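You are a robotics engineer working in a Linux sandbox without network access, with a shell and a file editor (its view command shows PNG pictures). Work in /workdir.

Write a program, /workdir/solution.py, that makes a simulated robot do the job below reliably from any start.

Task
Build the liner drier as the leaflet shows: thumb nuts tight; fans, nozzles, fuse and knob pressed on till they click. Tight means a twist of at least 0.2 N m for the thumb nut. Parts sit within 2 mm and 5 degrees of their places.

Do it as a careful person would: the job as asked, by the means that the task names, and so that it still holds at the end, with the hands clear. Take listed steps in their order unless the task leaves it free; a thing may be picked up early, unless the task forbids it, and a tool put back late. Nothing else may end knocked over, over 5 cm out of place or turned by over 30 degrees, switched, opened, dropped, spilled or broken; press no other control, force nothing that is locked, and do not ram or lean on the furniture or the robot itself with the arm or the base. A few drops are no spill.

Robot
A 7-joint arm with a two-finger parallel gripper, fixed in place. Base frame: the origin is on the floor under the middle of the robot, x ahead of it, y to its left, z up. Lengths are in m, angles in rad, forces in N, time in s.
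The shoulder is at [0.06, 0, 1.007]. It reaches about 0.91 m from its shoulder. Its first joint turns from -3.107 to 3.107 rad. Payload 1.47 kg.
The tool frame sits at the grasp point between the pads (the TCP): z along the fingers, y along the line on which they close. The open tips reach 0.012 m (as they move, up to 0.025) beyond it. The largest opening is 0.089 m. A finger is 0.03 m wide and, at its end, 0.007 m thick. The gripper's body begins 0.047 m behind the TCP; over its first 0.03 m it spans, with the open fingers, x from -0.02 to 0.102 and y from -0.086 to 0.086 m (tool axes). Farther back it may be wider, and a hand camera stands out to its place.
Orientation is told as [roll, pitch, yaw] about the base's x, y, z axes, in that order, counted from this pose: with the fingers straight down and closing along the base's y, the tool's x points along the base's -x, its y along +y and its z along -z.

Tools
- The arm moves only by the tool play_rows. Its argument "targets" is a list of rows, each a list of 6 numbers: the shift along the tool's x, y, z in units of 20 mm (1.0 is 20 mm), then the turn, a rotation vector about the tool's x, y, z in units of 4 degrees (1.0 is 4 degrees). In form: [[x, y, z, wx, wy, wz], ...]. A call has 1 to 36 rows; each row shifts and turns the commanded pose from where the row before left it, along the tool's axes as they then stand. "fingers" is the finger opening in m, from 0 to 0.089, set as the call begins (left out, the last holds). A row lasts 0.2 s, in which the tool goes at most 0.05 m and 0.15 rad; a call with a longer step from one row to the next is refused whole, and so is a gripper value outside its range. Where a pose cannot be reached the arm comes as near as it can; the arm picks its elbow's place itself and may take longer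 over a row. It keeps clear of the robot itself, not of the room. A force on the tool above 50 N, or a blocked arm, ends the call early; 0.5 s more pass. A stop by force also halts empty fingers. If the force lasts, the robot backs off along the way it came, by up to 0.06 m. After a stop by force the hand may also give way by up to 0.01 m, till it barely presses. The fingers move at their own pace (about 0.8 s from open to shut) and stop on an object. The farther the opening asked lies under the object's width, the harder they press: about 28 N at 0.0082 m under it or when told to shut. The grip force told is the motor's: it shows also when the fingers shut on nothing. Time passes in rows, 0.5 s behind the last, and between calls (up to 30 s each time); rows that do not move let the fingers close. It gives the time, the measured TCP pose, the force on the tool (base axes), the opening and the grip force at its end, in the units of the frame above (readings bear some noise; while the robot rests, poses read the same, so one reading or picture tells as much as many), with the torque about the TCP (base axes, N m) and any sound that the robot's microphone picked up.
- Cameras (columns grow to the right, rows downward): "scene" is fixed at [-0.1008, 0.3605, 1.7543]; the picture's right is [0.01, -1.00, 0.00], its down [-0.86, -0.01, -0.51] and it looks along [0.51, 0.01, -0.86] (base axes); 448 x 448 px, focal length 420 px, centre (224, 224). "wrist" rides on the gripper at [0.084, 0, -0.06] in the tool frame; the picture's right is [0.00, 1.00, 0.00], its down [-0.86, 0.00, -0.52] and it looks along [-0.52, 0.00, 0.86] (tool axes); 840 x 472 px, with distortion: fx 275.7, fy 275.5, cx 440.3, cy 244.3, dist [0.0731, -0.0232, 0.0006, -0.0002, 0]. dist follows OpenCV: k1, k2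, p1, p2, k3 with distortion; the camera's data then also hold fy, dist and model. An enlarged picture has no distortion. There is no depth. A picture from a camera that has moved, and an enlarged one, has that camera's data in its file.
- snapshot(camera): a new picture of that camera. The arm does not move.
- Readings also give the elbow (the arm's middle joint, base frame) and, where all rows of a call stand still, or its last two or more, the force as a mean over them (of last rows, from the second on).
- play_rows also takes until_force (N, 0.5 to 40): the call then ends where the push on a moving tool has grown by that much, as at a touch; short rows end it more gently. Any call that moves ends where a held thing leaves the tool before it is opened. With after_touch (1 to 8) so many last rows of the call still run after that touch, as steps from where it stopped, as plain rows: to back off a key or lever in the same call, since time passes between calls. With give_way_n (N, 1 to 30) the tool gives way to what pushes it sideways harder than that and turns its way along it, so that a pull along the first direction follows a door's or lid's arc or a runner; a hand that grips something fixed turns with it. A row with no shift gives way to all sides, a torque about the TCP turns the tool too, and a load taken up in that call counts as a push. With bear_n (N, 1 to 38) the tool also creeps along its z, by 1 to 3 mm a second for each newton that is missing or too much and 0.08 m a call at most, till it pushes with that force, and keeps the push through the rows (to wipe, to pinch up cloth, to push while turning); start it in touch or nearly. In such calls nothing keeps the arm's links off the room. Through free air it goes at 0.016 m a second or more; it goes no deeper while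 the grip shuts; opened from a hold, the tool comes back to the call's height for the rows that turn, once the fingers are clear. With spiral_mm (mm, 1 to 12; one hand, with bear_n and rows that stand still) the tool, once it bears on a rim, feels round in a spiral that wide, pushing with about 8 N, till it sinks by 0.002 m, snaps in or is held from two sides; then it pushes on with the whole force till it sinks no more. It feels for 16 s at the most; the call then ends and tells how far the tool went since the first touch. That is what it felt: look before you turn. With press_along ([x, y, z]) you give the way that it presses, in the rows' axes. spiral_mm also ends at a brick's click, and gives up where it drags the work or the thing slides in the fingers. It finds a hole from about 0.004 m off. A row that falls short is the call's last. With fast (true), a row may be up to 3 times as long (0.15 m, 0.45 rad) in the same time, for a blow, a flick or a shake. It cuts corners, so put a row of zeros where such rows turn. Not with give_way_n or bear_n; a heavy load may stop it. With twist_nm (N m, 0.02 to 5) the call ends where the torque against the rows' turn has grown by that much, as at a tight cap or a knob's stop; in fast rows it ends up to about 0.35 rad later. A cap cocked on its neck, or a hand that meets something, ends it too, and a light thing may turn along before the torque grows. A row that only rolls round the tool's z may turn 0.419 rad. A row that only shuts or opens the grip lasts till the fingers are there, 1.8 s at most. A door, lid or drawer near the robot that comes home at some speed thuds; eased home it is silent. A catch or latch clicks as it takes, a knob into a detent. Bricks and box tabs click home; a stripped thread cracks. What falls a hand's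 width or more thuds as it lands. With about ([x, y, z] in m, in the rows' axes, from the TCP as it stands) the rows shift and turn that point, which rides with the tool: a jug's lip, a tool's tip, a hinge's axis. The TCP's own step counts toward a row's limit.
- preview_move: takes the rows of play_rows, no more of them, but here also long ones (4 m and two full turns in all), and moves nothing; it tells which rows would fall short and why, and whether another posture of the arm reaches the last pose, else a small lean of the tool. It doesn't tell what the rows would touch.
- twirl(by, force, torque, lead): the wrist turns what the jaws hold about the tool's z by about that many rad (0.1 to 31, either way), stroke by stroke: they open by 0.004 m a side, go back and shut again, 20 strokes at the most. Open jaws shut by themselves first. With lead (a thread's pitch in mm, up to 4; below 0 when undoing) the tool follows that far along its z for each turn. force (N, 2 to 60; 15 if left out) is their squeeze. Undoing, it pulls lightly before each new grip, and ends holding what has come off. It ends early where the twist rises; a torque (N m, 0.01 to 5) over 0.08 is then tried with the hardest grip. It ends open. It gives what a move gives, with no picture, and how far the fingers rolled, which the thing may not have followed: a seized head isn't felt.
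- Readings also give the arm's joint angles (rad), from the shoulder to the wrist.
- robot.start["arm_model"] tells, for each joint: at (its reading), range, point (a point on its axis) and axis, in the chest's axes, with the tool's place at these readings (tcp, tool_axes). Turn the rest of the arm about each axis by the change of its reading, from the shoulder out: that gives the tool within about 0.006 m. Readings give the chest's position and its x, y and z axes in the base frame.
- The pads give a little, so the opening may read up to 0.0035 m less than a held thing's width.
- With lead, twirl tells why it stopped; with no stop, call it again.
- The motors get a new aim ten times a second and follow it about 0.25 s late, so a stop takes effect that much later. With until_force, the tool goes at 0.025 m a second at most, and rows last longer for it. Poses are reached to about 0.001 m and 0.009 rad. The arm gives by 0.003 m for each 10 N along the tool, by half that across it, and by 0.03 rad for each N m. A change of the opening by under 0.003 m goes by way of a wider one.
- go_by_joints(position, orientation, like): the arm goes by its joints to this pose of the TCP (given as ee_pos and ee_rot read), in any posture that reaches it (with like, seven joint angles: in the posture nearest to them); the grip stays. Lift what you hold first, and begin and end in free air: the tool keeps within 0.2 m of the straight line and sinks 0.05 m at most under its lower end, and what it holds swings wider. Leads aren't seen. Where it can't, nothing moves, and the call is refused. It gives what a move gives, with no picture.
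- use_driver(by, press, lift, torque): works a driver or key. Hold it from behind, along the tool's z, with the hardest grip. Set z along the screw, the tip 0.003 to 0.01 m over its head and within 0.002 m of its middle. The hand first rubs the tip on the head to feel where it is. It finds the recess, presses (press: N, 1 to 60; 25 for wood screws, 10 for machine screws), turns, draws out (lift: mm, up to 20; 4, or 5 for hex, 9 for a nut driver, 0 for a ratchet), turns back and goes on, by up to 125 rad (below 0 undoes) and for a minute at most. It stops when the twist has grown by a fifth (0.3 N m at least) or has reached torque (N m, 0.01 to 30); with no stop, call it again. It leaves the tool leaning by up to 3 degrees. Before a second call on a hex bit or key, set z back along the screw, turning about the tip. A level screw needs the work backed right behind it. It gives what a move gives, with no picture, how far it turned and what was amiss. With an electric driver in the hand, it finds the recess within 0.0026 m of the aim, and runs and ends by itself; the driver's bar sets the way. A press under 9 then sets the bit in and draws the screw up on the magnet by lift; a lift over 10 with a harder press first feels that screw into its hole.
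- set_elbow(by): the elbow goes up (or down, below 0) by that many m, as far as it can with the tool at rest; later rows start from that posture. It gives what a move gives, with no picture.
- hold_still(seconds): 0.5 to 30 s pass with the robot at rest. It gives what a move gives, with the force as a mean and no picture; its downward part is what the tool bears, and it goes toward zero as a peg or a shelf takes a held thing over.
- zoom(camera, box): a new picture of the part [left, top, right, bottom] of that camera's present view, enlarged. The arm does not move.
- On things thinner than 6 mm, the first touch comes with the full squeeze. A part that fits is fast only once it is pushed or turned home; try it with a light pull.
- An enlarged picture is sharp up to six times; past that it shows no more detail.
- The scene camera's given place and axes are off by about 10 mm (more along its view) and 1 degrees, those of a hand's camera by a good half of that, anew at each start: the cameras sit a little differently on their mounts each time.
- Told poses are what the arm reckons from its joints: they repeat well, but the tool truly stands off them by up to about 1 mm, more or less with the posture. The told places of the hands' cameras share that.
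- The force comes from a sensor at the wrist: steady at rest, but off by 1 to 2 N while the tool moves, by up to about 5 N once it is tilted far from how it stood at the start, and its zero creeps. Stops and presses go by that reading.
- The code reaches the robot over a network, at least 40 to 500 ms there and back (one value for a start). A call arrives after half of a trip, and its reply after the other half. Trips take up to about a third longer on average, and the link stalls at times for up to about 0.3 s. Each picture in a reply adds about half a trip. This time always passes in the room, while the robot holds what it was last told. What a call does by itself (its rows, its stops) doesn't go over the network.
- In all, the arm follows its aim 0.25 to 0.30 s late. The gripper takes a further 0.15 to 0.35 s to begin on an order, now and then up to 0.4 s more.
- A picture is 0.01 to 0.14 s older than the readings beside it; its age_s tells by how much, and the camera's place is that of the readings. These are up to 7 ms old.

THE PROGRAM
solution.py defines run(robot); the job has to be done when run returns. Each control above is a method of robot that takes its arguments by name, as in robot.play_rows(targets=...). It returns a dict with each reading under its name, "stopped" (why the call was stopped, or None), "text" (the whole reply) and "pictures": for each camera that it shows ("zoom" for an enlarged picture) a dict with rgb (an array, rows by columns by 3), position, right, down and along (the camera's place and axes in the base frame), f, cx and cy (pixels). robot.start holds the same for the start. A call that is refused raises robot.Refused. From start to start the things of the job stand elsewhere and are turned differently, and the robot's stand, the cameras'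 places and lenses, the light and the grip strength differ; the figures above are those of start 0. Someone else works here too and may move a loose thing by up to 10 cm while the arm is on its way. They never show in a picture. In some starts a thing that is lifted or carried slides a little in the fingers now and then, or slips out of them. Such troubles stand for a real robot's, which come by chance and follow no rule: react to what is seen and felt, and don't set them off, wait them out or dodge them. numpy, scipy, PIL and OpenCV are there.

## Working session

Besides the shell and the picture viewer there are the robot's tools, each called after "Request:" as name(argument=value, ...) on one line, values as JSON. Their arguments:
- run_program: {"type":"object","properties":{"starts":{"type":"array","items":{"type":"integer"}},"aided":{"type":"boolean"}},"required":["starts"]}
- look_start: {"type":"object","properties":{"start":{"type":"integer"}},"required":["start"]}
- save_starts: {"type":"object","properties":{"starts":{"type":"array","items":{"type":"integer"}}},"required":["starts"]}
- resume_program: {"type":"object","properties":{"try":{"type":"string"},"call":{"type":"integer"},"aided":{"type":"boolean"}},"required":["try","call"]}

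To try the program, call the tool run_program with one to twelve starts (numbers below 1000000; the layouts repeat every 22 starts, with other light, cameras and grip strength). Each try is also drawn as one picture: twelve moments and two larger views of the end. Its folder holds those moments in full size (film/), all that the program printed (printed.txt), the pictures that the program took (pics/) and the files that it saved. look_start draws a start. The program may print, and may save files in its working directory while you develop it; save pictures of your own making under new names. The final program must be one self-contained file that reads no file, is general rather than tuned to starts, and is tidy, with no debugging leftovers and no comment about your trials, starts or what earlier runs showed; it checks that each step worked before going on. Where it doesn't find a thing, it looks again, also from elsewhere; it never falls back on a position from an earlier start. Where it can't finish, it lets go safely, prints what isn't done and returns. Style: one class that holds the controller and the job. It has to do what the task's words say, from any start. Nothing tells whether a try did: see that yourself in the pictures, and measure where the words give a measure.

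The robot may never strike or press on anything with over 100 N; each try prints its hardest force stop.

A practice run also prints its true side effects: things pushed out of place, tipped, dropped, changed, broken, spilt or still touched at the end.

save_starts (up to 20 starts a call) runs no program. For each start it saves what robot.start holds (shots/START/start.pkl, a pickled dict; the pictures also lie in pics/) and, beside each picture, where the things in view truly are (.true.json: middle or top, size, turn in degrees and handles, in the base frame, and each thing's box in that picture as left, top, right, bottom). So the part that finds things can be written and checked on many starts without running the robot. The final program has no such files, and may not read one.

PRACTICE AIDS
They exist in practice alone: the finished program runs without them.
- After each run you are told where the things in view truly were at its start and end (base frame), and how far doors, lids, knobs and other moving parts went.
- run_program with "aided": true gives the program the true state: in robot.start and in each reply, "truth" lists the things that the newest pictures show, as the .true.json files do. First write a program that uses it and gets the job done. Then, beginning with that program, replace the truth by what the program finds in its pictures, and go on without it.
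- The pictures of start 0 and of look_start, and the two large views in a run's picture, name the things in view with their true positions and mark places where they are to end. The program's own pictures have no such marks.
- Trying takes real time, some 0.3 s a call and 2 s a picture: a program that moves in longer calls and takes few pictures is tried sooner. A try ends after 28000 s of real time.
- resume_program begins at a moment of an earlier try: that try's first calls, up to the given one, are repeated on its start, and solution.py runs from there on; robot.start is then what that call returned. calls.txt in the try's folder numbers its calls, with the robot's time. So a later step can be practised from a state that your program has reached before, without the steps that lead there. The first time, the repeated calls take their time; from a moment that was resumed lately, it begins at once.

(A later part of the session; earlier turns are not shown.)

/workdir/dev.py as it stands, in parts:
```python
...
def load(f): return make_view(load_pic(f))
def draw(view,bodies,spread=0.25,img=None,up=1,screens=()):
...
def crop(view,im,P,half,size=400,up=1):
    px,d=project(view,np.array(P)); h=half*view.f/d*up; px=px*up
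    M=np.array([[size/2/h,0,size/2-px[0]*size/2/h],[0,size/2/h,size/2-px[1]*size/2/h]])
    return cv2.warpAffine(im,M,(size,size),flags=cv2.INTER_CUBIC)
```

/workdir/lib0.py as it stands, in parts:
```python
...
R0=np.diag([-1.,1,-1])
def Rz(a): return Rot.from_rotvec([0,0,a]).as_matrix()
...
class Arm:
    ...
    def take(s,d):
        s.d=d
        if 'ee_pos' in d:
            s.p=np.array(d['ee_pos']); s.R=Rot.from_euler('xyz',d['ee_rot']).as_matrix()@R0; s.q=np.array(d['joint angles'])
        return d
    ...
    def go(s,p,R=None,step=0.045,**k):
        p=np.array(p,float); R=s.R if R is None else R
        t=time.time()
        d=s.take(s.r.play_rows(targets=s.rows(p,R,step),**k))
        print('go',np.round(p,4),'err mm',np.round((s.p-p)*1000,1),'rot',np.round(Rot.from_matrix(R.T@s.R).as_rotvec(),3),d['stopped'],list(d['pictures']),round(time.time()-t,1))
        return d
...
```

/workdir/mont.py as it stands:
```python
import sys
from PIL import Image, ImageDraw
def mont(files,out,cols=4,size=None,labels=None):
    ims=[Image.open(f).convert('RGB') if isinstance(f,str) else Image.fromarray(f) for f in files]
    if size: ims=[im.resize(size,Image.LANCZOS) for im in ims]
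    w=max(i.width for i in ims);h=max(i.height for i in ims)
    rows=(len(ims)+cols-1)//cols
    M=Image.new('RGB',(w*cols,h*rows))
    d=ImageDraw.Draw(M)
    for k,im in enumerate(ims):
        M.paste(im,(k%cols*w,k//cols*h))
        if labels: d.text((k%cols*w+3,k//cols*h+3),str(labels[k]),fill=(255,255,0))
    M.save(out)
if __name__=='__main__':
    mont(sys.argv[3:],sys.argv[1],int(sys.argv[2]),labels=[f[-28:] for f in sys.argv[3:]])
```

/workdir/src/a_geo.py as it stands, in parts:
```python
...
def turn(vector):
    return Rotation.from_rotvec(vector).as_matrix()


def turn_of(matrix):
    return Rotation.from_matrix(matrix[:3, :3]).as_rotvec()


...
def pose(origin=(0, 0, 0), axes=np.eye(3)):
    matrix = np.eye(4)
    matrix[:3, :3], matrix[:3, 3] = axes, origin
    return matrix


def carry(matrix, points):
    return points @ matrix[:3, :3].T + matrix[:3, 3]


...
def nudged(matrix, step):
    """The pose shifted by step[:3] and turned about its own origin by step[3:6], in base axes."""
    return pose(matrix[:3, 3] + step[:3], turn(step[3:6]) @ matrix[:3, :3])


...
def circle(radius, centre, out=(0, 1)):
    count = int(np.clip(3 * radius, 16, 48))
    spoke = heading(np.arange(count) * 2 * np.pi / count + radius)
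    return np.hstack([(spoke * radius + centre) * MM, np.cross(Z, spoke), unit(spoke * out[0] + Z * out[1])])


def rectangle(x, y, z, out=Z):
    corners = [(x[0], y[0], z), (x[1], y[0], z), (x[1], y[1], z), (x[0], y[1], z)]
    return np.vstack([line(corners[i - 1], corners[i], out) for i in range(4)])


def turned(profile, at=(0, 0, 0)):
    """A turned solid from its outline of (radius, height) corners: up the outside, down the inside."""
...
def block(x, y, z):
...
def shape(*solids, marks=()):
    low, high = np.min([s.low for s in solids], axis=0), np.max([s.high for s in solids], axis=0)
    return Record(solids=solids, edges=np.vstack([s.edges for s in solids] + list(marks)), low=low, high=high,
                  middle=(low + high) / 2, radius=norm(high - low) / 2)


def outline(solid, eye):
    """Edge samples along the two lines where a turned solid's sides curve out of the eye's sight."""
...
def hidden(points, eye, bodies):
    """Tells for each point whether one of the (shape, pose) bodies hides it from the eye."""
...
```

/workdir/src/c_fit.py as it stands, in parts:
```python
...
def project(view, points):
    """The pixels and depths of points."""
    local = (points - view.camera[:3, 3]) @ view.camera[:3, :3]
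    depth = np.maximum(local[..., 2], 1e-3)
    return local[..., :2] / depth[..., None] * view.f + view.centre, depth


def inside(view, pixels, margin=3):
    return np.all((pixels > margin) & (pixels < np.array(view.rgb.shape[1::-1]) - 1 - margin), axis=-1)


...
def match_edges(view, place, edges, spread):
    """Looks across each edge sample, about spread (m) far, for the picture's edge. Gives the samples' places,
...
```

View /workdir/v/a.png

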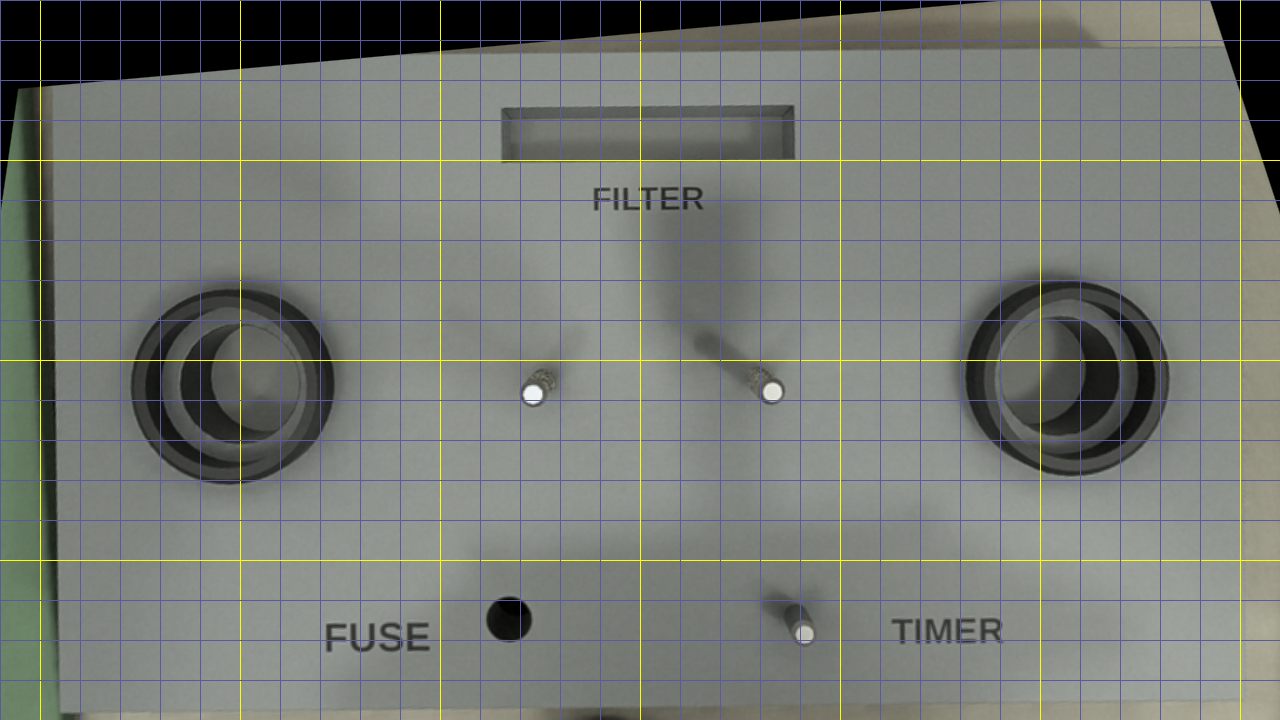

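```bash
cd /workdir; cat >> dev.py <<'E'
def fit_dims(make,dims,free,groups,spreads=(1,.5,.3,.2,.15),hold=(0.02,)*3+(1,)*3):
    """groups: list of [pose, views]; alternates with a joint solve on dims (mm)."""
    dims=dict(dims)
    for sp in spreads:
      for it in range(3):
        form=make(**dims); n=len(free); N=n+6*len(groups); H=np.zeros((N,N)); g=np.zeros(N)
        H[:n,:n]=np.eye(n)/1.0**2
        forms=[make(**{**dims,k:dims[k]+1e-4}) for k in free]
        for gi,G in enumerate(groups):
            s=slice(n+6*gi,n+6*gi+6); H[s,s]+=np.diag(1/np.square(hold))
            for v in G[1]:
                eye=carry(inv(G[0]),v.camera[:3,3])
                al=lambda f:np.vstack([f.edges]+[outline(x,eye) for x in f.solids if x.profile is not None])
                E=al(form); ok=inside(v,project(v,carry(G[0],E[:,:3]))[0])&~hidden(carry(G[0],E[:,:3]+.15*MM*E[:,6:]),v.camera[:3,3],[(form,G[0])]+v.screens)
                if ok.sum()<5: continue
                pts,off,ac,w=match_edges(v,G[0],E[ok],sp*MM)
                J=np.zeros((len(pts),N)); J[:,s]=np.c_[ac,np.cross(pts-G[0][:3,3],ac)]
                for k,f in enumerate(forms):
                    E2=al(f)
                    if len(E2)==len(E): J[:,k]=np.sum(((E2[ok,:3]-E[ok,:3])/1e-4)@G[0][:3,:3].T*ac,1)
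                W=J.T*w/(2*sp*MM)**2; H+=W@J; g+=W@off
        d=np.linalg.solve(H,g)
        for k,name in enumerate(free): dims[name]+=d[k]
        for gi,G in enumerate(groups): G[0]=nudged(G[0],d[n+6*gi:n+6*gi+6])
    sd=np.sqrt(np.diag(np.linalg.inv(H))[:n])
    print({k:(round(float(dims[k]),2),round(float(s),2)) for k,s in zip(free,sd)})
    return dims
E
cat > t1.py <<'E'
from dev import *
fs=sorted(glob.glob('runs/006_start9/pics/*zoom.png'))
V=[load(f) for f in fs[:14]]
B=pose([0.364,0.378,0.78],turn(Z*rad(-44)))
def base(wx,wy,ro,ri,ch,cc,ct,wr,wd,sx,sr,sh,sc,fx,fy,fr,kx,ky,kr,kh,ly,lw,lt,W):
    s=[block((-145,145),(-W,W),(-40,0))]; m=[circle(fr,(-fx,fy,0)),rectangle((-lw,lw),(ly-lt,ly+lt),0)]
    for k in (-1,1):
        s+=[turned([(ro,0),(ro,ch-cc),(ro-ct,ch),(ri,ch),(ri,0)],(k*wx,wy,0)),turned([(0,0),(sr,0),(sr,sh-1.2),(sr-sc,sh),(0,sh)],(k*sx,wy,0))]
        m+=[circle(wr,(k*wx,wy,0))]
    s+=[turned([(0,0),(kr,0),(kr,kh-1),(kr-.9,kh),(0,kh)],(kx,ky,0))]
    return shape(*s,marks=m)
D=dict(wx=100.1,wy=0,ro=23.5,ri=19.5,ch=8.1,cc=1,ct=1,wr=14.7,wd=20,sx=25,sr=3.01,sh=30.1,sc=1,fx=35,fy=-58,fr=5.5,kx=35,ky=-58,kr=3.01,kh=13.1,ly=60,lw=35.6,lt=6.8,W=80.1)
G=[]
for v in V:
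    r=fit(base(**D),B,[v],(8,4,2,1)); G.append([r.pose,[v]]); print(r.pose[:3,3],round(r.share,2))
D=fit_dims(base,D,[k for k in D if k!='wd'],G,spreads=(2,1,.6,.4,.3,.2))
pickle.dump(G,open('v/G.pkl','wb'))
ims=[]
for i in (1,9,13):
    im=draw(V[i],[(base(**D),G[i][0])],up=3)
    for P in ((-100,0,0),(25,0,15),(35,-58,5),(30,60,0)):
        ims.append(crop(V[i],im,carry(G[i][0],np.array(P)*MM),.028,400,3))
mont(ims,'v/a.png',4)
E
time python3 t1.py
```

```text
[0.3674 0.3811 0.7871] 0.77
[0.3674 0.3791 0.7865] 0.52
[0.3662 0.3748 0.7834] 0.67
[0.3626 0.3736 0.7854] 0.82
[0.3602 0.3757 0.7865] 0.8
[0.3609 0.3786 0.7845] 0.57
[0.3612 0.3812 0.7796] 0.48
[0.362  0.3795 0.7868] 0.57
[0.3616 0.3782 0.7866] 0.63
[0.359  0.3796 0.7847] 0.78
[0.363  0.3735 0.7863] 0.83
[0.3685 0.3776 0.7848] 0.84
[0.3681 0.378  0.7879] 0.75
[0.3657 0.3813 0.7884] 0.62
{'wx': (100.08, 0.03), 'wy': (0.01, 0.03), 'ro': (23.07, 0.02), 'ri': (19.38, 0.03), 'ch': (6.77, 0.04), 'cc': (0.08, 0.04), 'ct': (-0.0, 0.02), 'wr': (14.5, 0.02), 'sx': (26.01, 0.02), 'sr': (3.04, 0.02), 'sh': (26.49, 0.07), 'sc': (1.08, 0.03), 'fx': (34.99, 0.05), 'fy': (-58.07, 0.05), 'fr': (5.41, 0.03), 'kx': (35.03, 0.04), 'ky': (-58.03, 0.05), 'kr': (2.96, 0.02), 'kh': (12.21, 0.08), 'ly': (60.08, 0.03), 'lw': (35.71, 0.05), 'lt': (6.67, 0.02), 'W': (79.94, 0.03)}
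real	0m7.390s
user	0m11.333s
sys	0m0.619s
```

View /workdir/v/a.png

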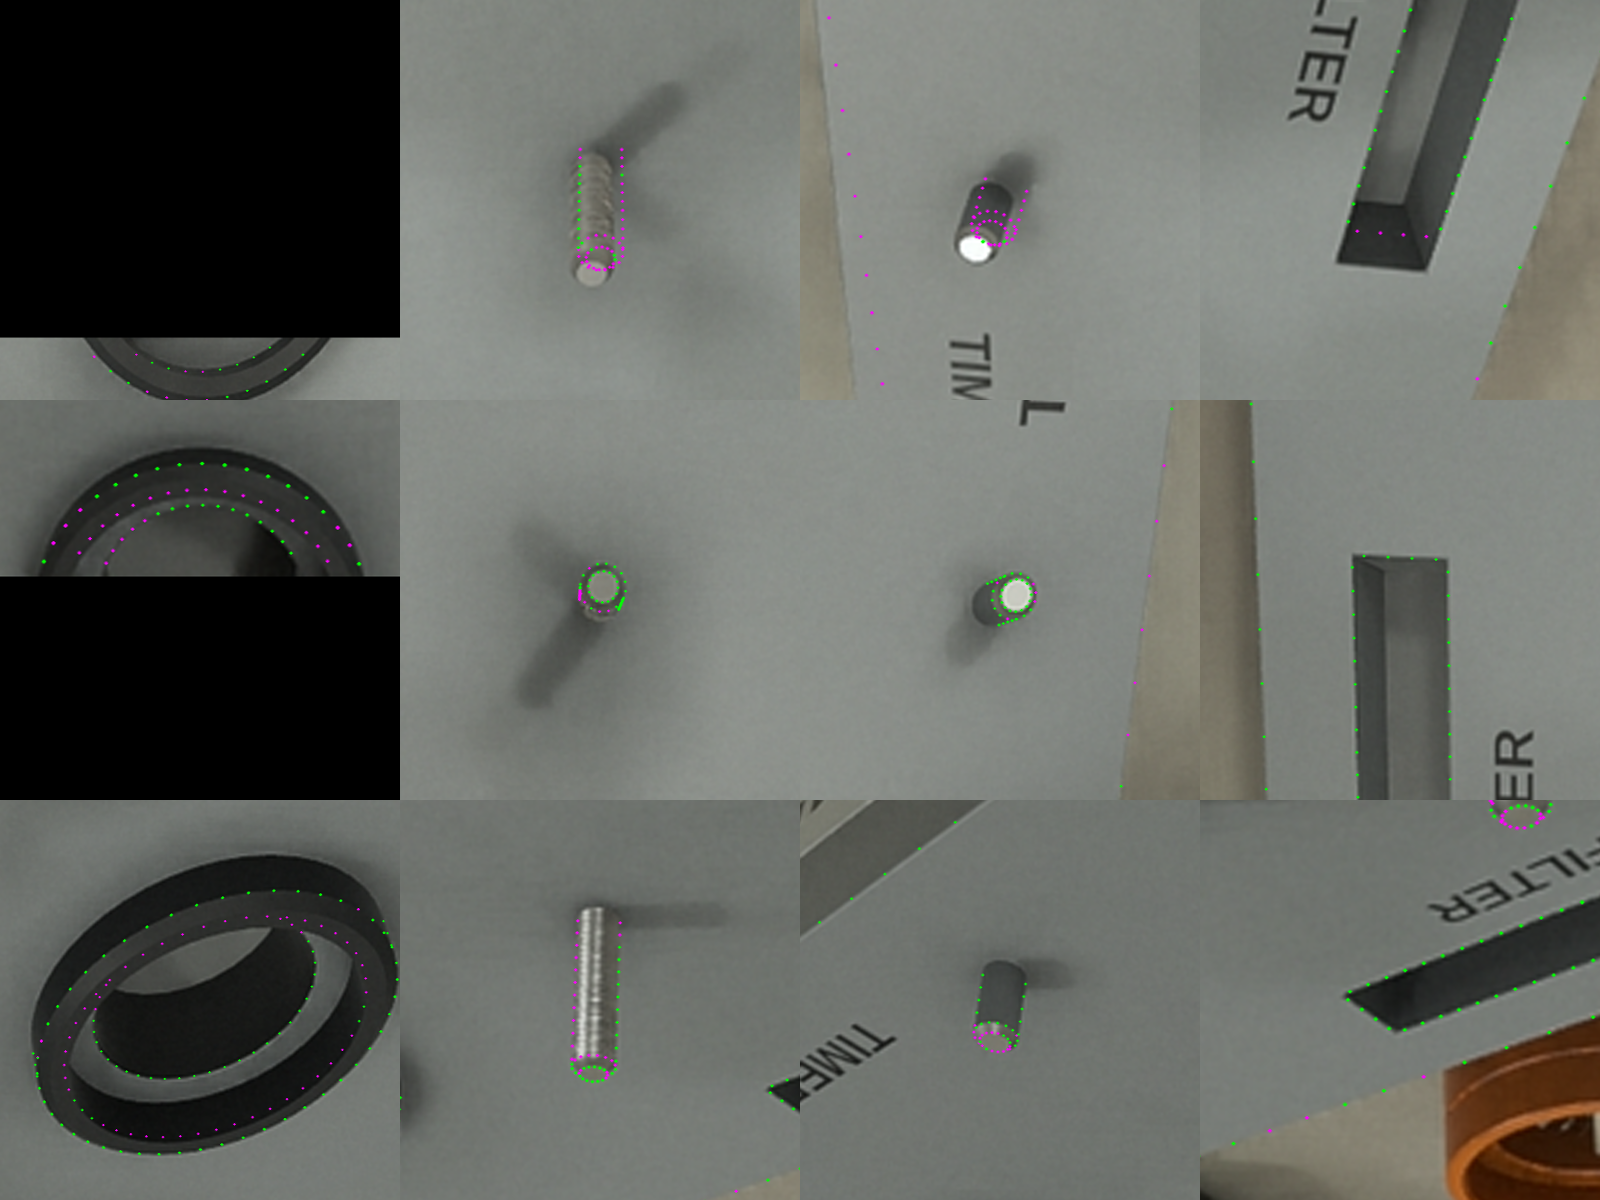

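```bash
cd /workdir; cat > t1.py <<'E'
from dev import *
fs=sorted(glob.glob('runs/006_start9/pics/*zoom.png'))
V=[load(f) for f in fs[:14]]
G=pickle.load(open('v/G.pkl','rb'))
def calib(V,poses,idx):
    def res(x):
        fixm=nudged(np.eye(4),x[:6]); B=nudged(poses[idx[0]],x[6:12]); out=[]
        for i in idx:
            Bi=V[i].told@fixm@inv(V[i].told)@poses[i]
            out+=list((Bi[:3,3]-B[:3,3])/0.0004)+list(turn_of(Bi@inv(B))/0.002)
        return np.array(out)
    s=least_squares(res,np.zeros(12),loss='soft_l1',x_scale=1e-3)
    return nudged(np.eye(4),s.x[:6]),nudged(poses[idx[0]],s.x[6:12]),s
F,B,s=calib(V,[g[0] for g in G],[0,3,4,8,9,10,11,12,13])
print(s.x[:6],B[:3,3],np.degrees(turn_of(B)))
def base(wx,wy,ro,ri,ch,wr,sx,sr,sh,sc,fx,fy,fr,kx,ky,kr,kh,ly,lw,lt,W,H):
    s=[block((-145,145),(-W,W),(-H,0))]; m=[circle(fr,(-fx,fy,0)),rectangle((-lw,lw),(ly-lt,ly+lt),0)]
    for k in (-1,1):
        s+=[turned([(ro,0.12),(ro,ch),(ri,ch),(ri,0.12)],(k*wx,wy,0)),turned([(0,0.12),(sr,0.12),(sr,sh-1.2),(sr-sc,sh),(0,sh)],(k*sx,wy,0))]
        m+=[circle(wr,(k*wx,wy,0))]
    s+=[turned([(0,0.12),(kr,0.12),(kr,kh-1),(kr-.9,kh),(0,kh)],(kx,ky,0))]
    return shape(*s,marks=m)
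D=dict(wx=100.1,wy=0,ro=23.1,ri=18.4,ch=7,wr=14.5,sx=26,sr=3.01,sh=26.5,sc=1,fx=35,fy=-58,fr=5.5,kx=35,ky=-58,kr=3.01,kh=12.1,ly=60,lw=35.6,lt=6.8,W=80.1,H=20)
for v in V: v.camera=v.told@F
G=[[B.copy(),[v]] for v in V]
D=fit_dims(base,D,list(D),G,spreads=(1,.6,.4,.3,.2))
poses=[v.told@inv(v.camera)@g[0] for v,g in zip(V,G)]
F,B,s=calib(V,poses,list(range(14)))
print(s.x[:6],B[:3,3],np.degrees(turn_of(B))); print(s.fun.reshape(-1,6)*[.4,.4,.4,2,2,2])
pickle.dump(F,open('v/F9.pkl','wb'))
ims=[]
for i in (7,13):
    im=draw(V[i],[(base(**D),G[i][0])],up=3)
    for P,h in (((-100,0,0),.028),((25,0,15),.028),((35,-58,5),.028),((-100,-80,-20),.05)):
        ims.append(crop(V[i],im,carry(G[i][0],np.array(P)*MM),h,400,3))
mont(ims,'v/a.png',4)
E
time python3 t1.py
```

```text
[-0.0026 -0.0046 -0.0015 -0.0009  0.0009  0.0013] [0.3638 0.3784 0.7856] [  0.1024   0.0115 -43.5772]
{'wx': (100.18, 0.03), 'wy': (0.01, 0.03), 'ro': (23.06, 0.01), 'ri': (19.01, 0.02), 'ch': (6.69, 0.03), 'wr': (14.43, 0.02), 'sx': (26.04, 0.02), 'sr': (3.04, 0.02), 'sh': (26.32, 0.06), 'sc': (1.1, 0.03), 'fx': (35.04, 0.05), 'fy': (-58.14, 0.05), 'fr': (5.41, 0.03), 'kx': (35.07, 0.03), 'ky': (-58.08, 0.04), 'kr': (2.98, 0.02), 'kh': (12.13, 0.07), 'ly': (60.08, 0.03), 'lw': (35.7, 0.04), 'lt': (6.66, 0.02), 'W': (79.89, 0.03), 'H': (17.73, 0.16)}
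[-0.0026 -0.0047 -0.0014 -0.0011  0.0008  0.0016] [0.3639 0.3783 0.7855] [  0.1389  -0.0297 -43.585 ]
[[ 0.0181  0.0522  0.1992 -0.1148 -0.0152 -0.3347]
 [ 0.1226 -0.1929 -0.3177 -1.7398 -1.2298 -0.3887]
 [-0.022   0.0107 -0.0246  1.2571 -1.7228  1.0393]
 [-0.0191  0.1007  0.0502  0.6989 -0.7218  1.3341]
 [ 0.336   0.1595  0.384  -0.0422 -0.0733  1.1319]
 [-0.009  -0.1524  0.0451  0.9667  0.1507  1.053 ]
 [-0.0092 -0.0911  0.5167  0.5828 -0.621   0.6221]
 [ 0.0861 -0.6157  0.0417 -1.1975  0.2271 -1.5271]
 [-0.3878  0.6575 -0.6746 -0.3887  0.5034 -1.075 ]
 [-0.3205  0.0083 -0.3936  0.0041  0.8771  1.6938]
 [ 0.0887  0.095   0.1681 -0.88   -0.1501 -0.4555]
 [-0.0658 -0.1158 -0.0734  0.0096  0.6279 -1.7741]
 [ 0.1468 -0.1348 -0.3855 -0.8361  0.6953 -0.1952]
 [-0.0486  0.2788  0.2086  1.6828  1.0649 -1.1505]]
real	0m6.532s
user	0m10.046s
sys	0m0.270s
```

View /workdir/v/a.png

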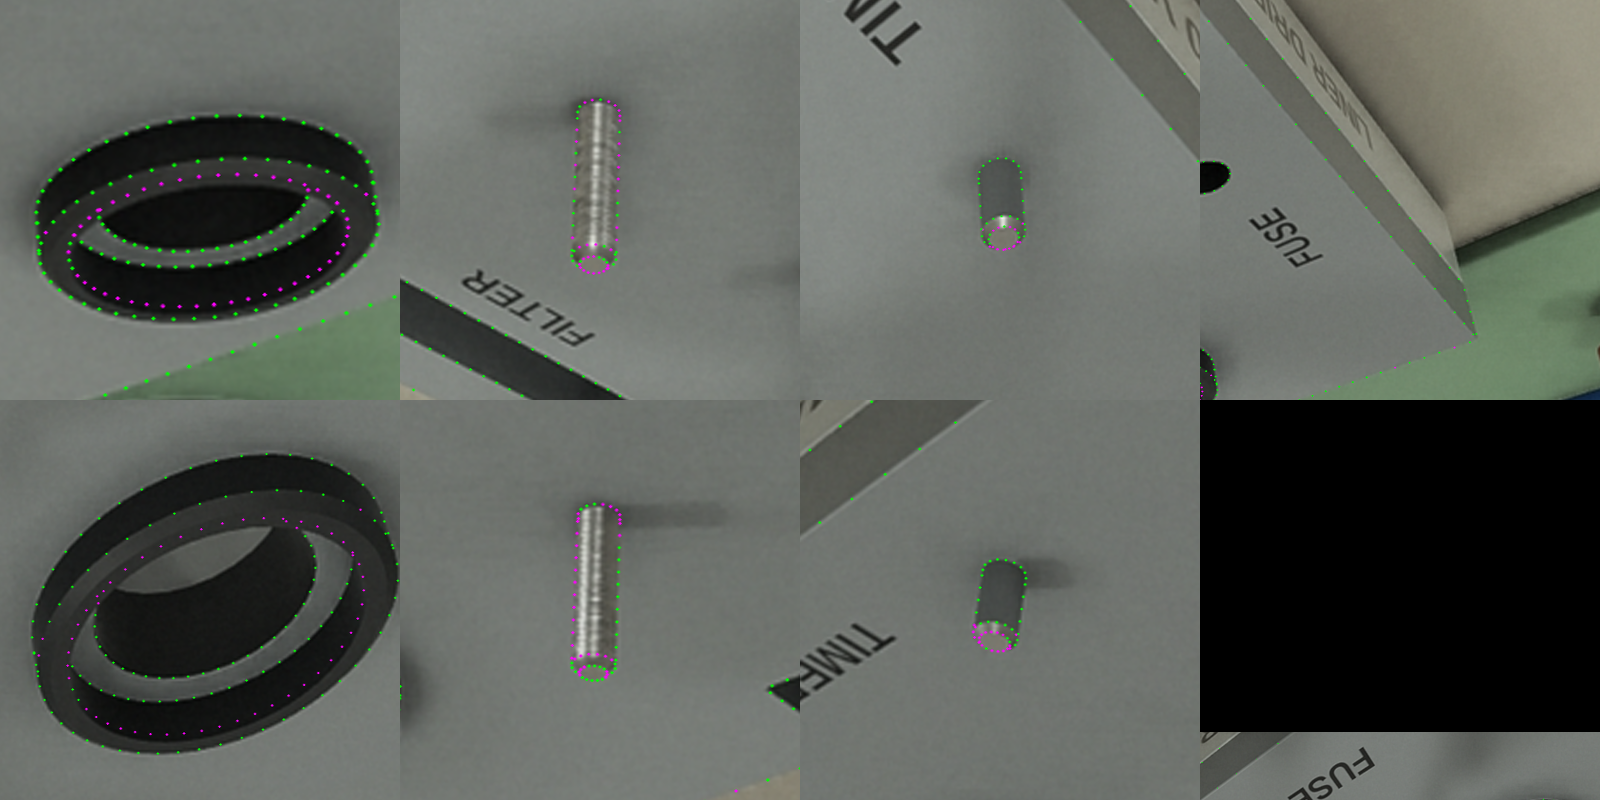

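```bash
cd /workdir; cat > t2.py <<'E'
from dev import *
fs=sorted(glob.glob('runs/005_start9/pics/*zoom.png'))
F=pickle.load(open('v/F9.pkl','rb'))
V=[load(f) for f in fs]
for v in V: v.camera=v.told@F
names='barrel filter fuse fan bar duct motor knob nut nozzle'.split()
M={}
M['barrel']=(lambda sr,sh,g,ri,sd,rb,H,c:shape(turned([(sr,0),(sr,sh),(27,sh),(27,g),(27,H-c),(27-c,H),(ri,H),(ri,H-sd),(rb,H-sd),(rb,0)])),dict(sr=23.3,sh=10.1,g=26,ri=23.7,sd=10.1,rb=19.5,H=36,c=.6),[0.007,0.584,0.748],0)
M['duct']=(lambda t,R,ri,H,c:shape(turned([(33,0),(33,t),(R,t),(R,H-c),(R-c,H),(ri,H),(ri,0)])),dict(t=4.1,R=27,ri=24,H=66,c=.5),[0.581,0.247,0.748],0)
M['nozzle']=(lambda sr,sh,h1,r2,h2,ri,r1:shape(turned([(sr,0),(sr,sh),(27,sh),(27,h1),(r1,h1+.3),(r2,h2),(ri,h2),(20,h1),(20,0)])),dict(sr=23.3,sh=9.1,h1=24.3,r2=17,h2=60,ri=13.5,r1=26.5),[0.515,0.023,0.748],0)
M['motor']=(lambda b0,b1,h,c,sr,H:shape(turned([(0,0),(14,0),(14,b0),(14,b1),(14,h-c),(14-c,h),(sr,h),(sr,H-.8),(sr-.8,H),(0,H)])),dict(b0=23.5,b1=33.7,h=38,c=1,sr=2,H=50),[0.558,0.149,0.748],0)
M['fan']=(lambda h,ri,hr,hh,ht,H:shape(turned([(21,0),(21,h),(ri,h),(ri,0)]),turned([(0,0),(hr,0),(hr,hh),(ht,H),(0,H)])),dict(h=12.1,ri=19.3,hr=8.1,hh=13.1,ht=6.1,H=16),[0.269,0.295,0.74],0)
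M['nut']=(lambda R,r,H:shape(turned([(R,0),(R,H),(r,H),(r,0)])),dict(R=12.9,r=3.5,H=12.1),[0.57,0.069,0.748],0)
M['knob']=(lambda R,h,r,h2,r2,H:shape(turned([(0,0),(R,0),(R,h),(r,h),(r,h2),(r2,H),(0,H)])),dict(R=13.1,h=13.1,r=12.5,h2=16,r2=11.5,H=17),[0.653,0.091,0.748],0)
M['fuse']=(lambda r,h0,h,R,c,H:shape(turned([(0,0),(r,0),(r,h0),(r,h),(R,h),(R,H-c),(R-c,H),(0,H)])),dict(r=5.1,h0=5,h=16.1,R=9.1,c=1,H=30.3),[0.133,0.452,0.748],0)
M['bar']=(lambda w,H,r,hx:shape(block((-71.4,71.4),(-w,w),(0,H)),marks=[circle(r,(k*hx,0,H)) for k in (-1,1)]),dict(w=11,H=8.6,r=3.6,hx=26),[0.324,0.144,0.74],-64)
M['filter']=(lambda w,H,a,b:shape(block((-35,35),(-w,w),(0,H)),marks=[rectangle((-a,a),(-b,b),H)]),dict(w=20.9,H=12.1,a=30.1,b=14),[0.073,0.525,0.748],-41)
ims=[]
for i,n in enumerate(names):
    make,D,p,yaw=M[n]; vs=V[2*i:2*i+2]
    r=fit(make(**D),pose(p,turn(Z*rad(yaw))),vs,(2,1,.5),hold=(.002,)*3+(.001,.001,.05))
    G=[[r.pose,vs]]
    D=fit_dims(make,D,list(D),G,spreads=(1,.6,.4,.3),hold=(.002,)*3+(.0002,.0002,.05))
    print(n,G[0][0][:3,3],p)
    G=[[G[0][0].copy(),[v]] for v in vs]
    D=fit_dims(make,D,list(D),G,spreads=(.3,.2,.15),hold=(.0001,)*3+(.0002,.0002,.001))
    for v,g in zip(vs,G):
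        f=make(**D); ims.append(crop(v,draw(v,[(f,g[0])],up=2),carry(g[0],f.middle),min(f.radius*.85,.05),380,2))
mont(ims,'v/a.png',5)
E
time python3 t2.py
```

```text
{'sr': (22.51, 0.42), 'sh': (9.09, 0.42), 'g': (26.25, 0.42), 'ri': (23.59, 0.08), 'sd': (10.2, 0.18), 'rb': (19.0, 0.09), 'H': (36.35, 0.38), 'c': (0.11, 0.08)}
barrel [0.0056 0.5838 0.7482] [0.007, 0.584, 0.748]
{'sr': (22.59, 0.17), 'sh': (8.62, 0.14), 'g': (25.68, 0.14), 'ri': (23.42, 0.04), 'sd': (10.07, 0.09), 'rb': (18.94, 0.04), 'H': (35.73, 0.1), 'c': (-0.01, 0.04)}
{'w': (20.94, 0.08), 'H': (11.96, 0.18), 'a': (30.17, 0.15), 'b': (14.01, 0.09)}
filter [0.0724 0.5263 0.748 ] [0.073, 0.525, 0.748]
{'w': (20.95, 0.04), 'H': (11.78, 0.08), 'a': (30.22, 0.08), 'b': (14.01, 0.05)}
{'r': (4.99, 0.18), 'h0': (5.83, 0.4), 'h': (15.93, 0.39), 'R': (8.92, 0.07), 'c': (1.16, 0.12), 'H': (29.89, 0.34)}
fuse [0.1319 0.4516 0.7494] [0.133, 0.452, 0.748]
{'r': (5.0, 0.09), 'h0': (5.85, 0.19), 'h': (15.92, 0.16), 'R': (8.93, 0.04), 'c': (1.16, 0.06), 'H': (29.89, 0.12)}
{'h': (10.89, 0.2), 'ri': (19.02, 0.08), 'hr': (8.05, 0.1), 'hh': (12.35, 0.32), 'ht': (6.01, 0.15), 'H': (16.1, 0.3)}
fan [0.2682 0.2949 0.7403] [0.269, 0.295, 0.74]
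{'h': (11.03, 0.09), 'ri': (18.99, 0.04), 'hr': (8.06, 0.06), 'hh': (12.42, 0.15), 'ht': (6.0, 0.07), 'H': (16.34, 0.13)}
{'w': (10.86, 0.06), 'H': (8.64, 0.15), 'r': (3.48, 0.1), 'hx': (26.03, 0.14)}
bar [0.3236 0.1449 0.7406] [0.324, 0.144, 0.74]
{'w': (10.86, 0.03), 'H': (8.65, 0.07), 'r': (3.47, 0.05), 'hx': (26.02, 0.06)}
{'t': (3.15, 0.25), 'R': (27.02, 0.05), 'ri': (24.06, 0.08), 'H': (66.11, 0.22), 'c': (0.28, 0.09)}
duct [0.5816 0.2483 0.7479] [0.581, 0.247, 0.748]
{'t': (3.18, 0.12), 'R': (27.09, 0.02), 'ri': (24.33, 0.04), 'H': (66.23, 0.08), 'c': (0.48, 0.05)}
{'b0': (23.88, 0.27), 'b1': (33.83, 0.26), 'h': (37.98, 0.22), 'c': (1.0, 1.0), 'sr': (2.09, 0.09), 'H': (50.01, 0.25)}
motor [0.5578 0.15   0.7485] [0.558, 0.149, 0.748]
{'b0': (23.88, 0.12), 'b1': (33.84, 0.12), 'h': (37.99, 0.09), 'c': (1.0, 1.0), 'sr': (2.01, 0.04), 'H': (50.04, 0.11)}
{'R': (13.01, 0.09), 'h': (11.85, 0.25), 'r': (12.81, 0.07), 'h2': (15.27, 0.28), 'r2': (11.25, 0.1), 'H': (16.79, 0.27)}
knob [0.6526 0.0915 0.7488] [0.653, 0.091, 0.748]
{'R': (12.75, 0.05), 'h': (11.81, 0.11), 'r': (12.74, 0.04), 'h2': (15.36, 0.12), 'r2': (11.26, 0.05), 'H': (16.82, 0.12)}
{'R': (12.49, 0.09), 'r': (3.71, 0.14), 'H': (12.07, 0.3)}
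nut [0.5694 0.0696 0.7477] [0.57, 0.069, 0.748]
{'R': (12.55, 0.06), 'r': (3.71, 0.07), 'H': (12.19, 0.14)}
{'sr': (24.04, 0.33), 'sh': (9.28, 0.39), 'h1': (24.17, 0.36), 'r2': (16.92, 0.08), 'h2': (58.87, 0.35), 'ri': (13.36, 0.09), 'r1': (26.97, 0.07)}
nozzle [0.5145 0.0235 0.7478] [0.515, 0.023, 0.748]
{'sr': (24.13, 0.18), 'sh': (9.08, 0.16), 'h1': (24.05, 0.12), 'r2': (16.93, 0.04), 'h2': (58.75, 0.11), 'ri': (13.36, 0.05), 'r1': (26.99, 0.04)}
real	0m8.042s
user	0m5.687s
sys	0m0.389s
```

View /workdir/v/a.png

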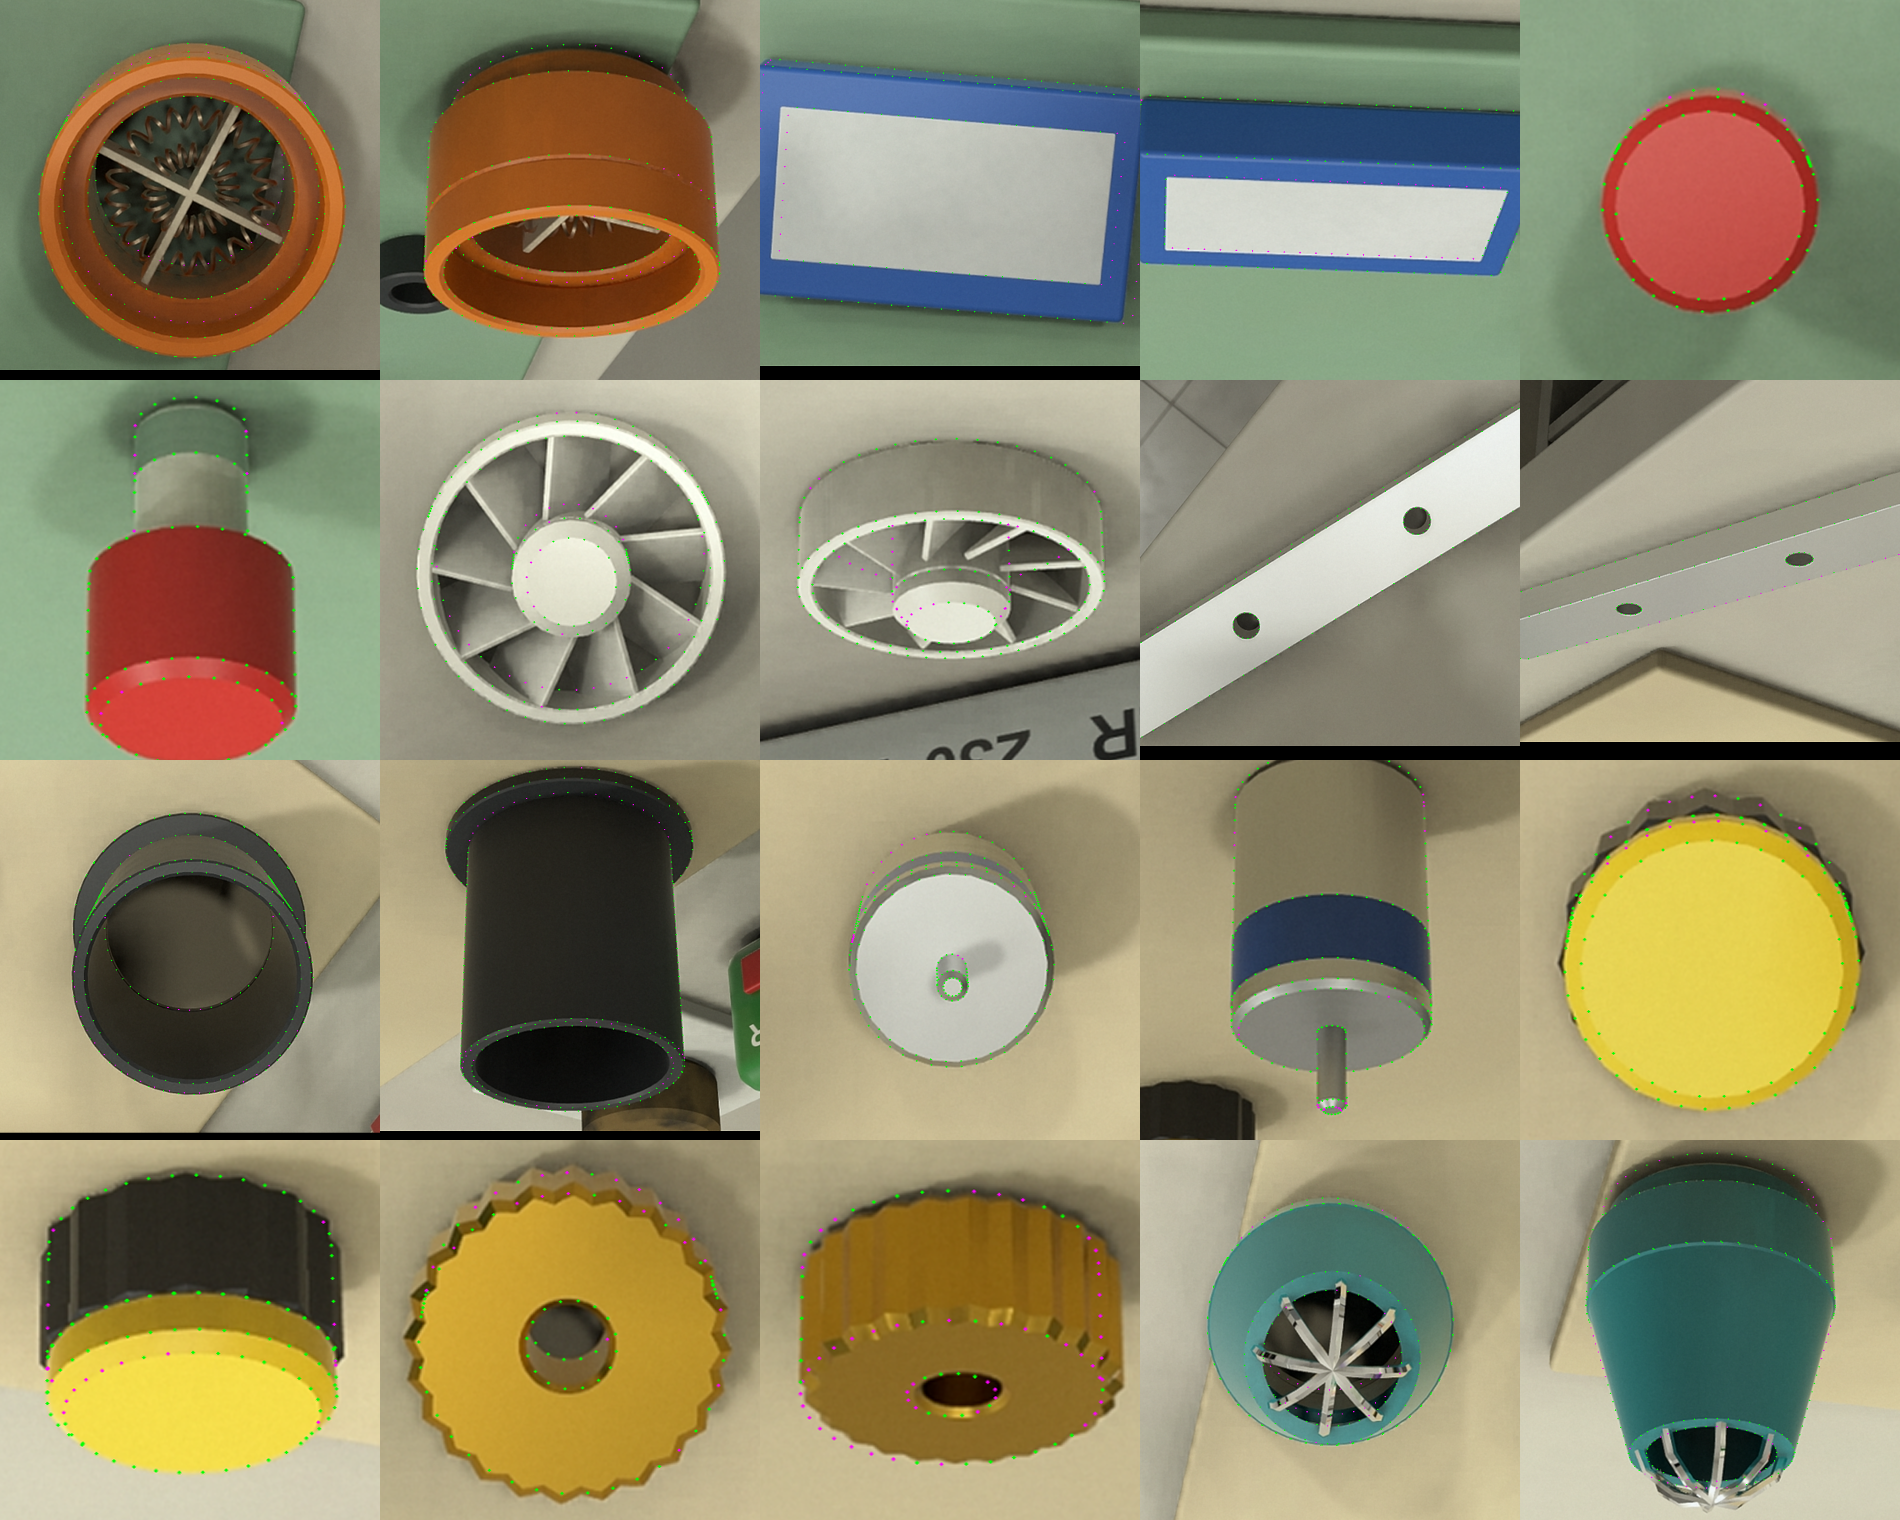

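```bash
cd /workdir
cat > solution.py <<'E'
import sys,os,pickle
sys.path.insert(0,'/workdir')
from lib0 import *
def run(robot):
    a=Arm(robot)
    R=Rz(0.8+np.pi/2)@R0
    a.go([0.36,0.36,0.95],R)
    def step(row,n=1,**k):
        p,R=a.p,a.R
        a.take(robot.play_rows(targets=[row]*n,**k))
        print('cmd mm',np.array(row[:3])*20*n,'mrad',np.round(np.array(row[3:])*70*n,1),'got',np.round(R.T@(a.p-p)*1000,1),np.round(Rot.from_matrix(R.T@a.R).as_rotvec()*1000,1),a.d['wrist_force'],a.d['time_s'])
    for i in range(3): step([0]*6)
    for i in range(4): step([0.025,0,0,0,0,0])
    for i in range(4): step([-0.025,0,0,0,0,0])
    for i in range(3): step([0,0.05,0,0,0,0])
    for i in range(3): step([0,-0.05,0,0,0,0])
    for i in range(2): step([0,0,0,0.1,0,0])
    for i in range(2): step([0,0,0,-0.1,0,0])
    for i in range(2): step([0,0,0.25,0,0,0],4)
    for i in range(2): step([0,0,-0.25,0,0,0],4)
    for i in range(2): step([0,0,0.1,0,0,0],10,until_force=5)
    step([0]*6)
    print(robot.preview_move(targets=[[0,30,0,0,0,0]]))
    print(robot.preview_move(targets=[[0,-1,0,0,0,0]]))
    # the hand from the side, in the scene camera
    sc=robot.start['pictures']['scene']
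    for yaw,w in ((np.pi/2,0.089),(np.pi/2,0.03),(np.pi,0.03),(np.pi*1.5,0.03)):
        a.go([0.40,0.25,1.0],Rz(yaw)@R0,fingers=w); a.go([0.40,0.25,1.0],Rz(yaw)@R0)
        v=np.array([0.40,0.25,1.11])-sc['position']; u=224+sc['f']*(v@sc['right'])/(v@sc['along']); w_=224+sc['f']*(v@sc['down'])/(v@sc['along'])
        robot.zoom(camera='scene',box=[int(u-95),max(0,int(w_-95)),int(u+95),max(0,int(w_-95))+190]); print(a.p,a.d['ee_rot'],a.q)
    d=robot.go_by_joints(position=[0.36,0.36,0.95],orientation=[0,0,0.8+np.pi/2],like=[0.87,0,0,2,0,1.2,-1.6]); print(d['text'])
E
```

```text
(no output)
```

Request:
run_program(starts=[9])

```text
start 9: the program crashed; ended at 43 s after 44 calls; force stops 0; side effects: none; picture: runs/007_start9/film.png
truly, at the start (base frame, m): liner drier base middle [0.364, 0.378, 0.775], turned -44.0 degrees; fan motor middle [-0.03, 0.491, 0.765], turned 10.0 degrees; air duct middle [0.251, 0.623, 0.781], turned -15.0 degrees; heater barrel middle [0.007, 0.584, 0.766], turned -57.0 degrees; fan motor middle [0.558, 0.149, 0.773], turned -74.0 degrees; air duct middle [0.581, 0.247, 0.781], turned 40.0 degrees; heater barrel middle [0.494, 0.45, 0.758], turned -163.0 degrees; clamp bar middle [0.324, 0.144, 0.744], turned -64.0 degrees; air filter middle [0.073, 0.525, 0.754], turned -41.0 degrees; fan middle [0.269, 0.295, 0.748], turned 156.0 degrees; nozzle middle [0.144, 0.717, 0.782], turned -19.0 degrees; thumb nut middle [0.014, 0.432, 0.746], turned -90.0 degrees; fan middle [0.14, 0.329, 0.748], turned 56.0 degrees; nozzle middle [0.515, 0.023, 0.782], turned 7.0 degrees; thumb nut middle [0.57, 0.069, 0.754], turned 39.0 degrees; timer knob middle [0.653, 0.091, 0.756], turned 123.0 degrees
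truly, at the end (base frame, m): liner drier base middle [0.364, 0.378, 0.775], turned -44.0 degrees; fan motor middle [-0.03, 0.491, 0.765], turned 10.0 degrees; air duct middle [0.251, 0.623, 0.781], turned -15.0 degrees; heater barrel middle [0.007, 0.584, 0.766], turned -57.0 degrees; fan motor middle [0.558, 0.149, 0.773], turned -74.0 degrees; air duct middle [0.581, 0.247, 0.781], turned 40.0 degrees; heater barrel middle [0.494, 0.45, 0.758], turned -163.0 degrees; clamp bar middle [0.324, 0.144, 0.744], turned -64.0 degrees; air filter middle [0.073, 0.525, 0.754], turned -41.0 degrees; fan middle [0.269, 0.295, 0.748], turned 156.0 degrees; nozzle middle [0.144, 0.717, 0.782], turned -19.0 degrees; thumb nut middle [0.014, 0.432, 0.746], turned -90.0 degrees; fan middle [0.14, 0.329, 0.748], turned 56.0 degrees; nozzle middle [0.515, 0.023, 0.782], turned 7.0 degrees; thumb nut middle [0.57, 0.069, 0.754], turned 39.0 degrees; timer knob middle [0.653, 0.091, 0.756], turned 123.0 degrees
mm [0 0 0] mrad [0 0 0] got [ 0.1  0.  -0.1] [0. 0. 0.] [0.2, -0.2, -0.4] 34.1
{'stopped': None, 'text': "would fall short: row 1 (row 1: the arm would meet the robot's body; short by 0.192 m and 0.0 rad; another posture of the arm reaches the last pose)", 'would fall short': "row 1 (row 1: the arm would meet the robot's body; short by 0.192 m and 0.0 rad; another posture of the arm reaches the last pose)", 'pictures': {}}
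{'stopped': None, 'text': 'would fall short: row 1 (row 1: joint 1, 7 at its end (1 is at the shoulder); short by 0.019 m and 0.0 rad; another posture of the arm reaches the last pose)', 'would fall short': 'row 1 (row 1: joint 1, 7 at its end (1 is at the shoulder); short by 0.019 m and 0.0 rad; another posture of the arm reaches the last pose)', 'pictures': {}}
go [0.4  0.25 1.  ] err mm [ 0.1 -1.3 -0.1] rot [-0.005  0.    -0.002] None [] 0.8
go [0.4  0.25 1.  ] err mm [ 0.6  1.2 -0.2] rot [-0.004  0.003  0.007] None [] 0.5
[0.4006 0.2512 0.9998] [0.004, 0.003, 1.564] [ 2.78  -1.71  -0.81   1.983 -1.365  2.325 -3.056]
go [0.4  0.25 1.  ] err mm [-0.5 -0.2  0.7] rot [ 0.01  -0.005 -0.001] None [] 0.9
go [0.4  0.25 1.  ] err mm [-0.7 -0.6 -0.4] rot [ 0.002  0.002 -0.002] None [] 0.5
[0.3993 0.2494 0.9996] [-0.002, 0.002, 1.573] [ 2.786 -1.724 -0.798  1.993 -1.372  2.337 -3.06 ]
go [0.4  0.25 1.  ] err mm [ 0.5  0.  -0.1] rot [-0.007 -0.004  1.533] None [] 0.7
go [0.4  0.25 1.  ] err mm [ 0.3 -0.8 -0.3] rot [-0.007 -0.004  1.533] None [] 0.6
[0.4003 0.2492 0.9997] [0.007, 0.002, 1.609] [ 3.058 -1.93  -0.534  1.976 -1.569  2.646 -3.06 ]
go [0.4  0.25 1.  ] err mm [ 0.4 -0.9 -0.1] rot [-0.005 -0.011  3.103] None [] 0.6
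go [0.4  0.25 1.  ] err mm [ 0.4 -0.9 -0.1] rot [-0.005 -0.011  3.103] None [] 0.9
[0.4004 0.2491 0.9999] [0.007, 0.003, 1.609] [ 3.058 -1.93  -0.534  1.974 -1.569  2.646 -3.06 ]
Traceback (most recent call last):
  File "solution.py", line 31, in run
    d=robot.go_by_joints(position=[0.36,0.36,0.95],orientation=[0,0,0.8+np.pi/2],like=[0.87,0,0,2,0,1.2,-1.6]); print(d['text'])
Refused: it found no way there; nothing moved
```

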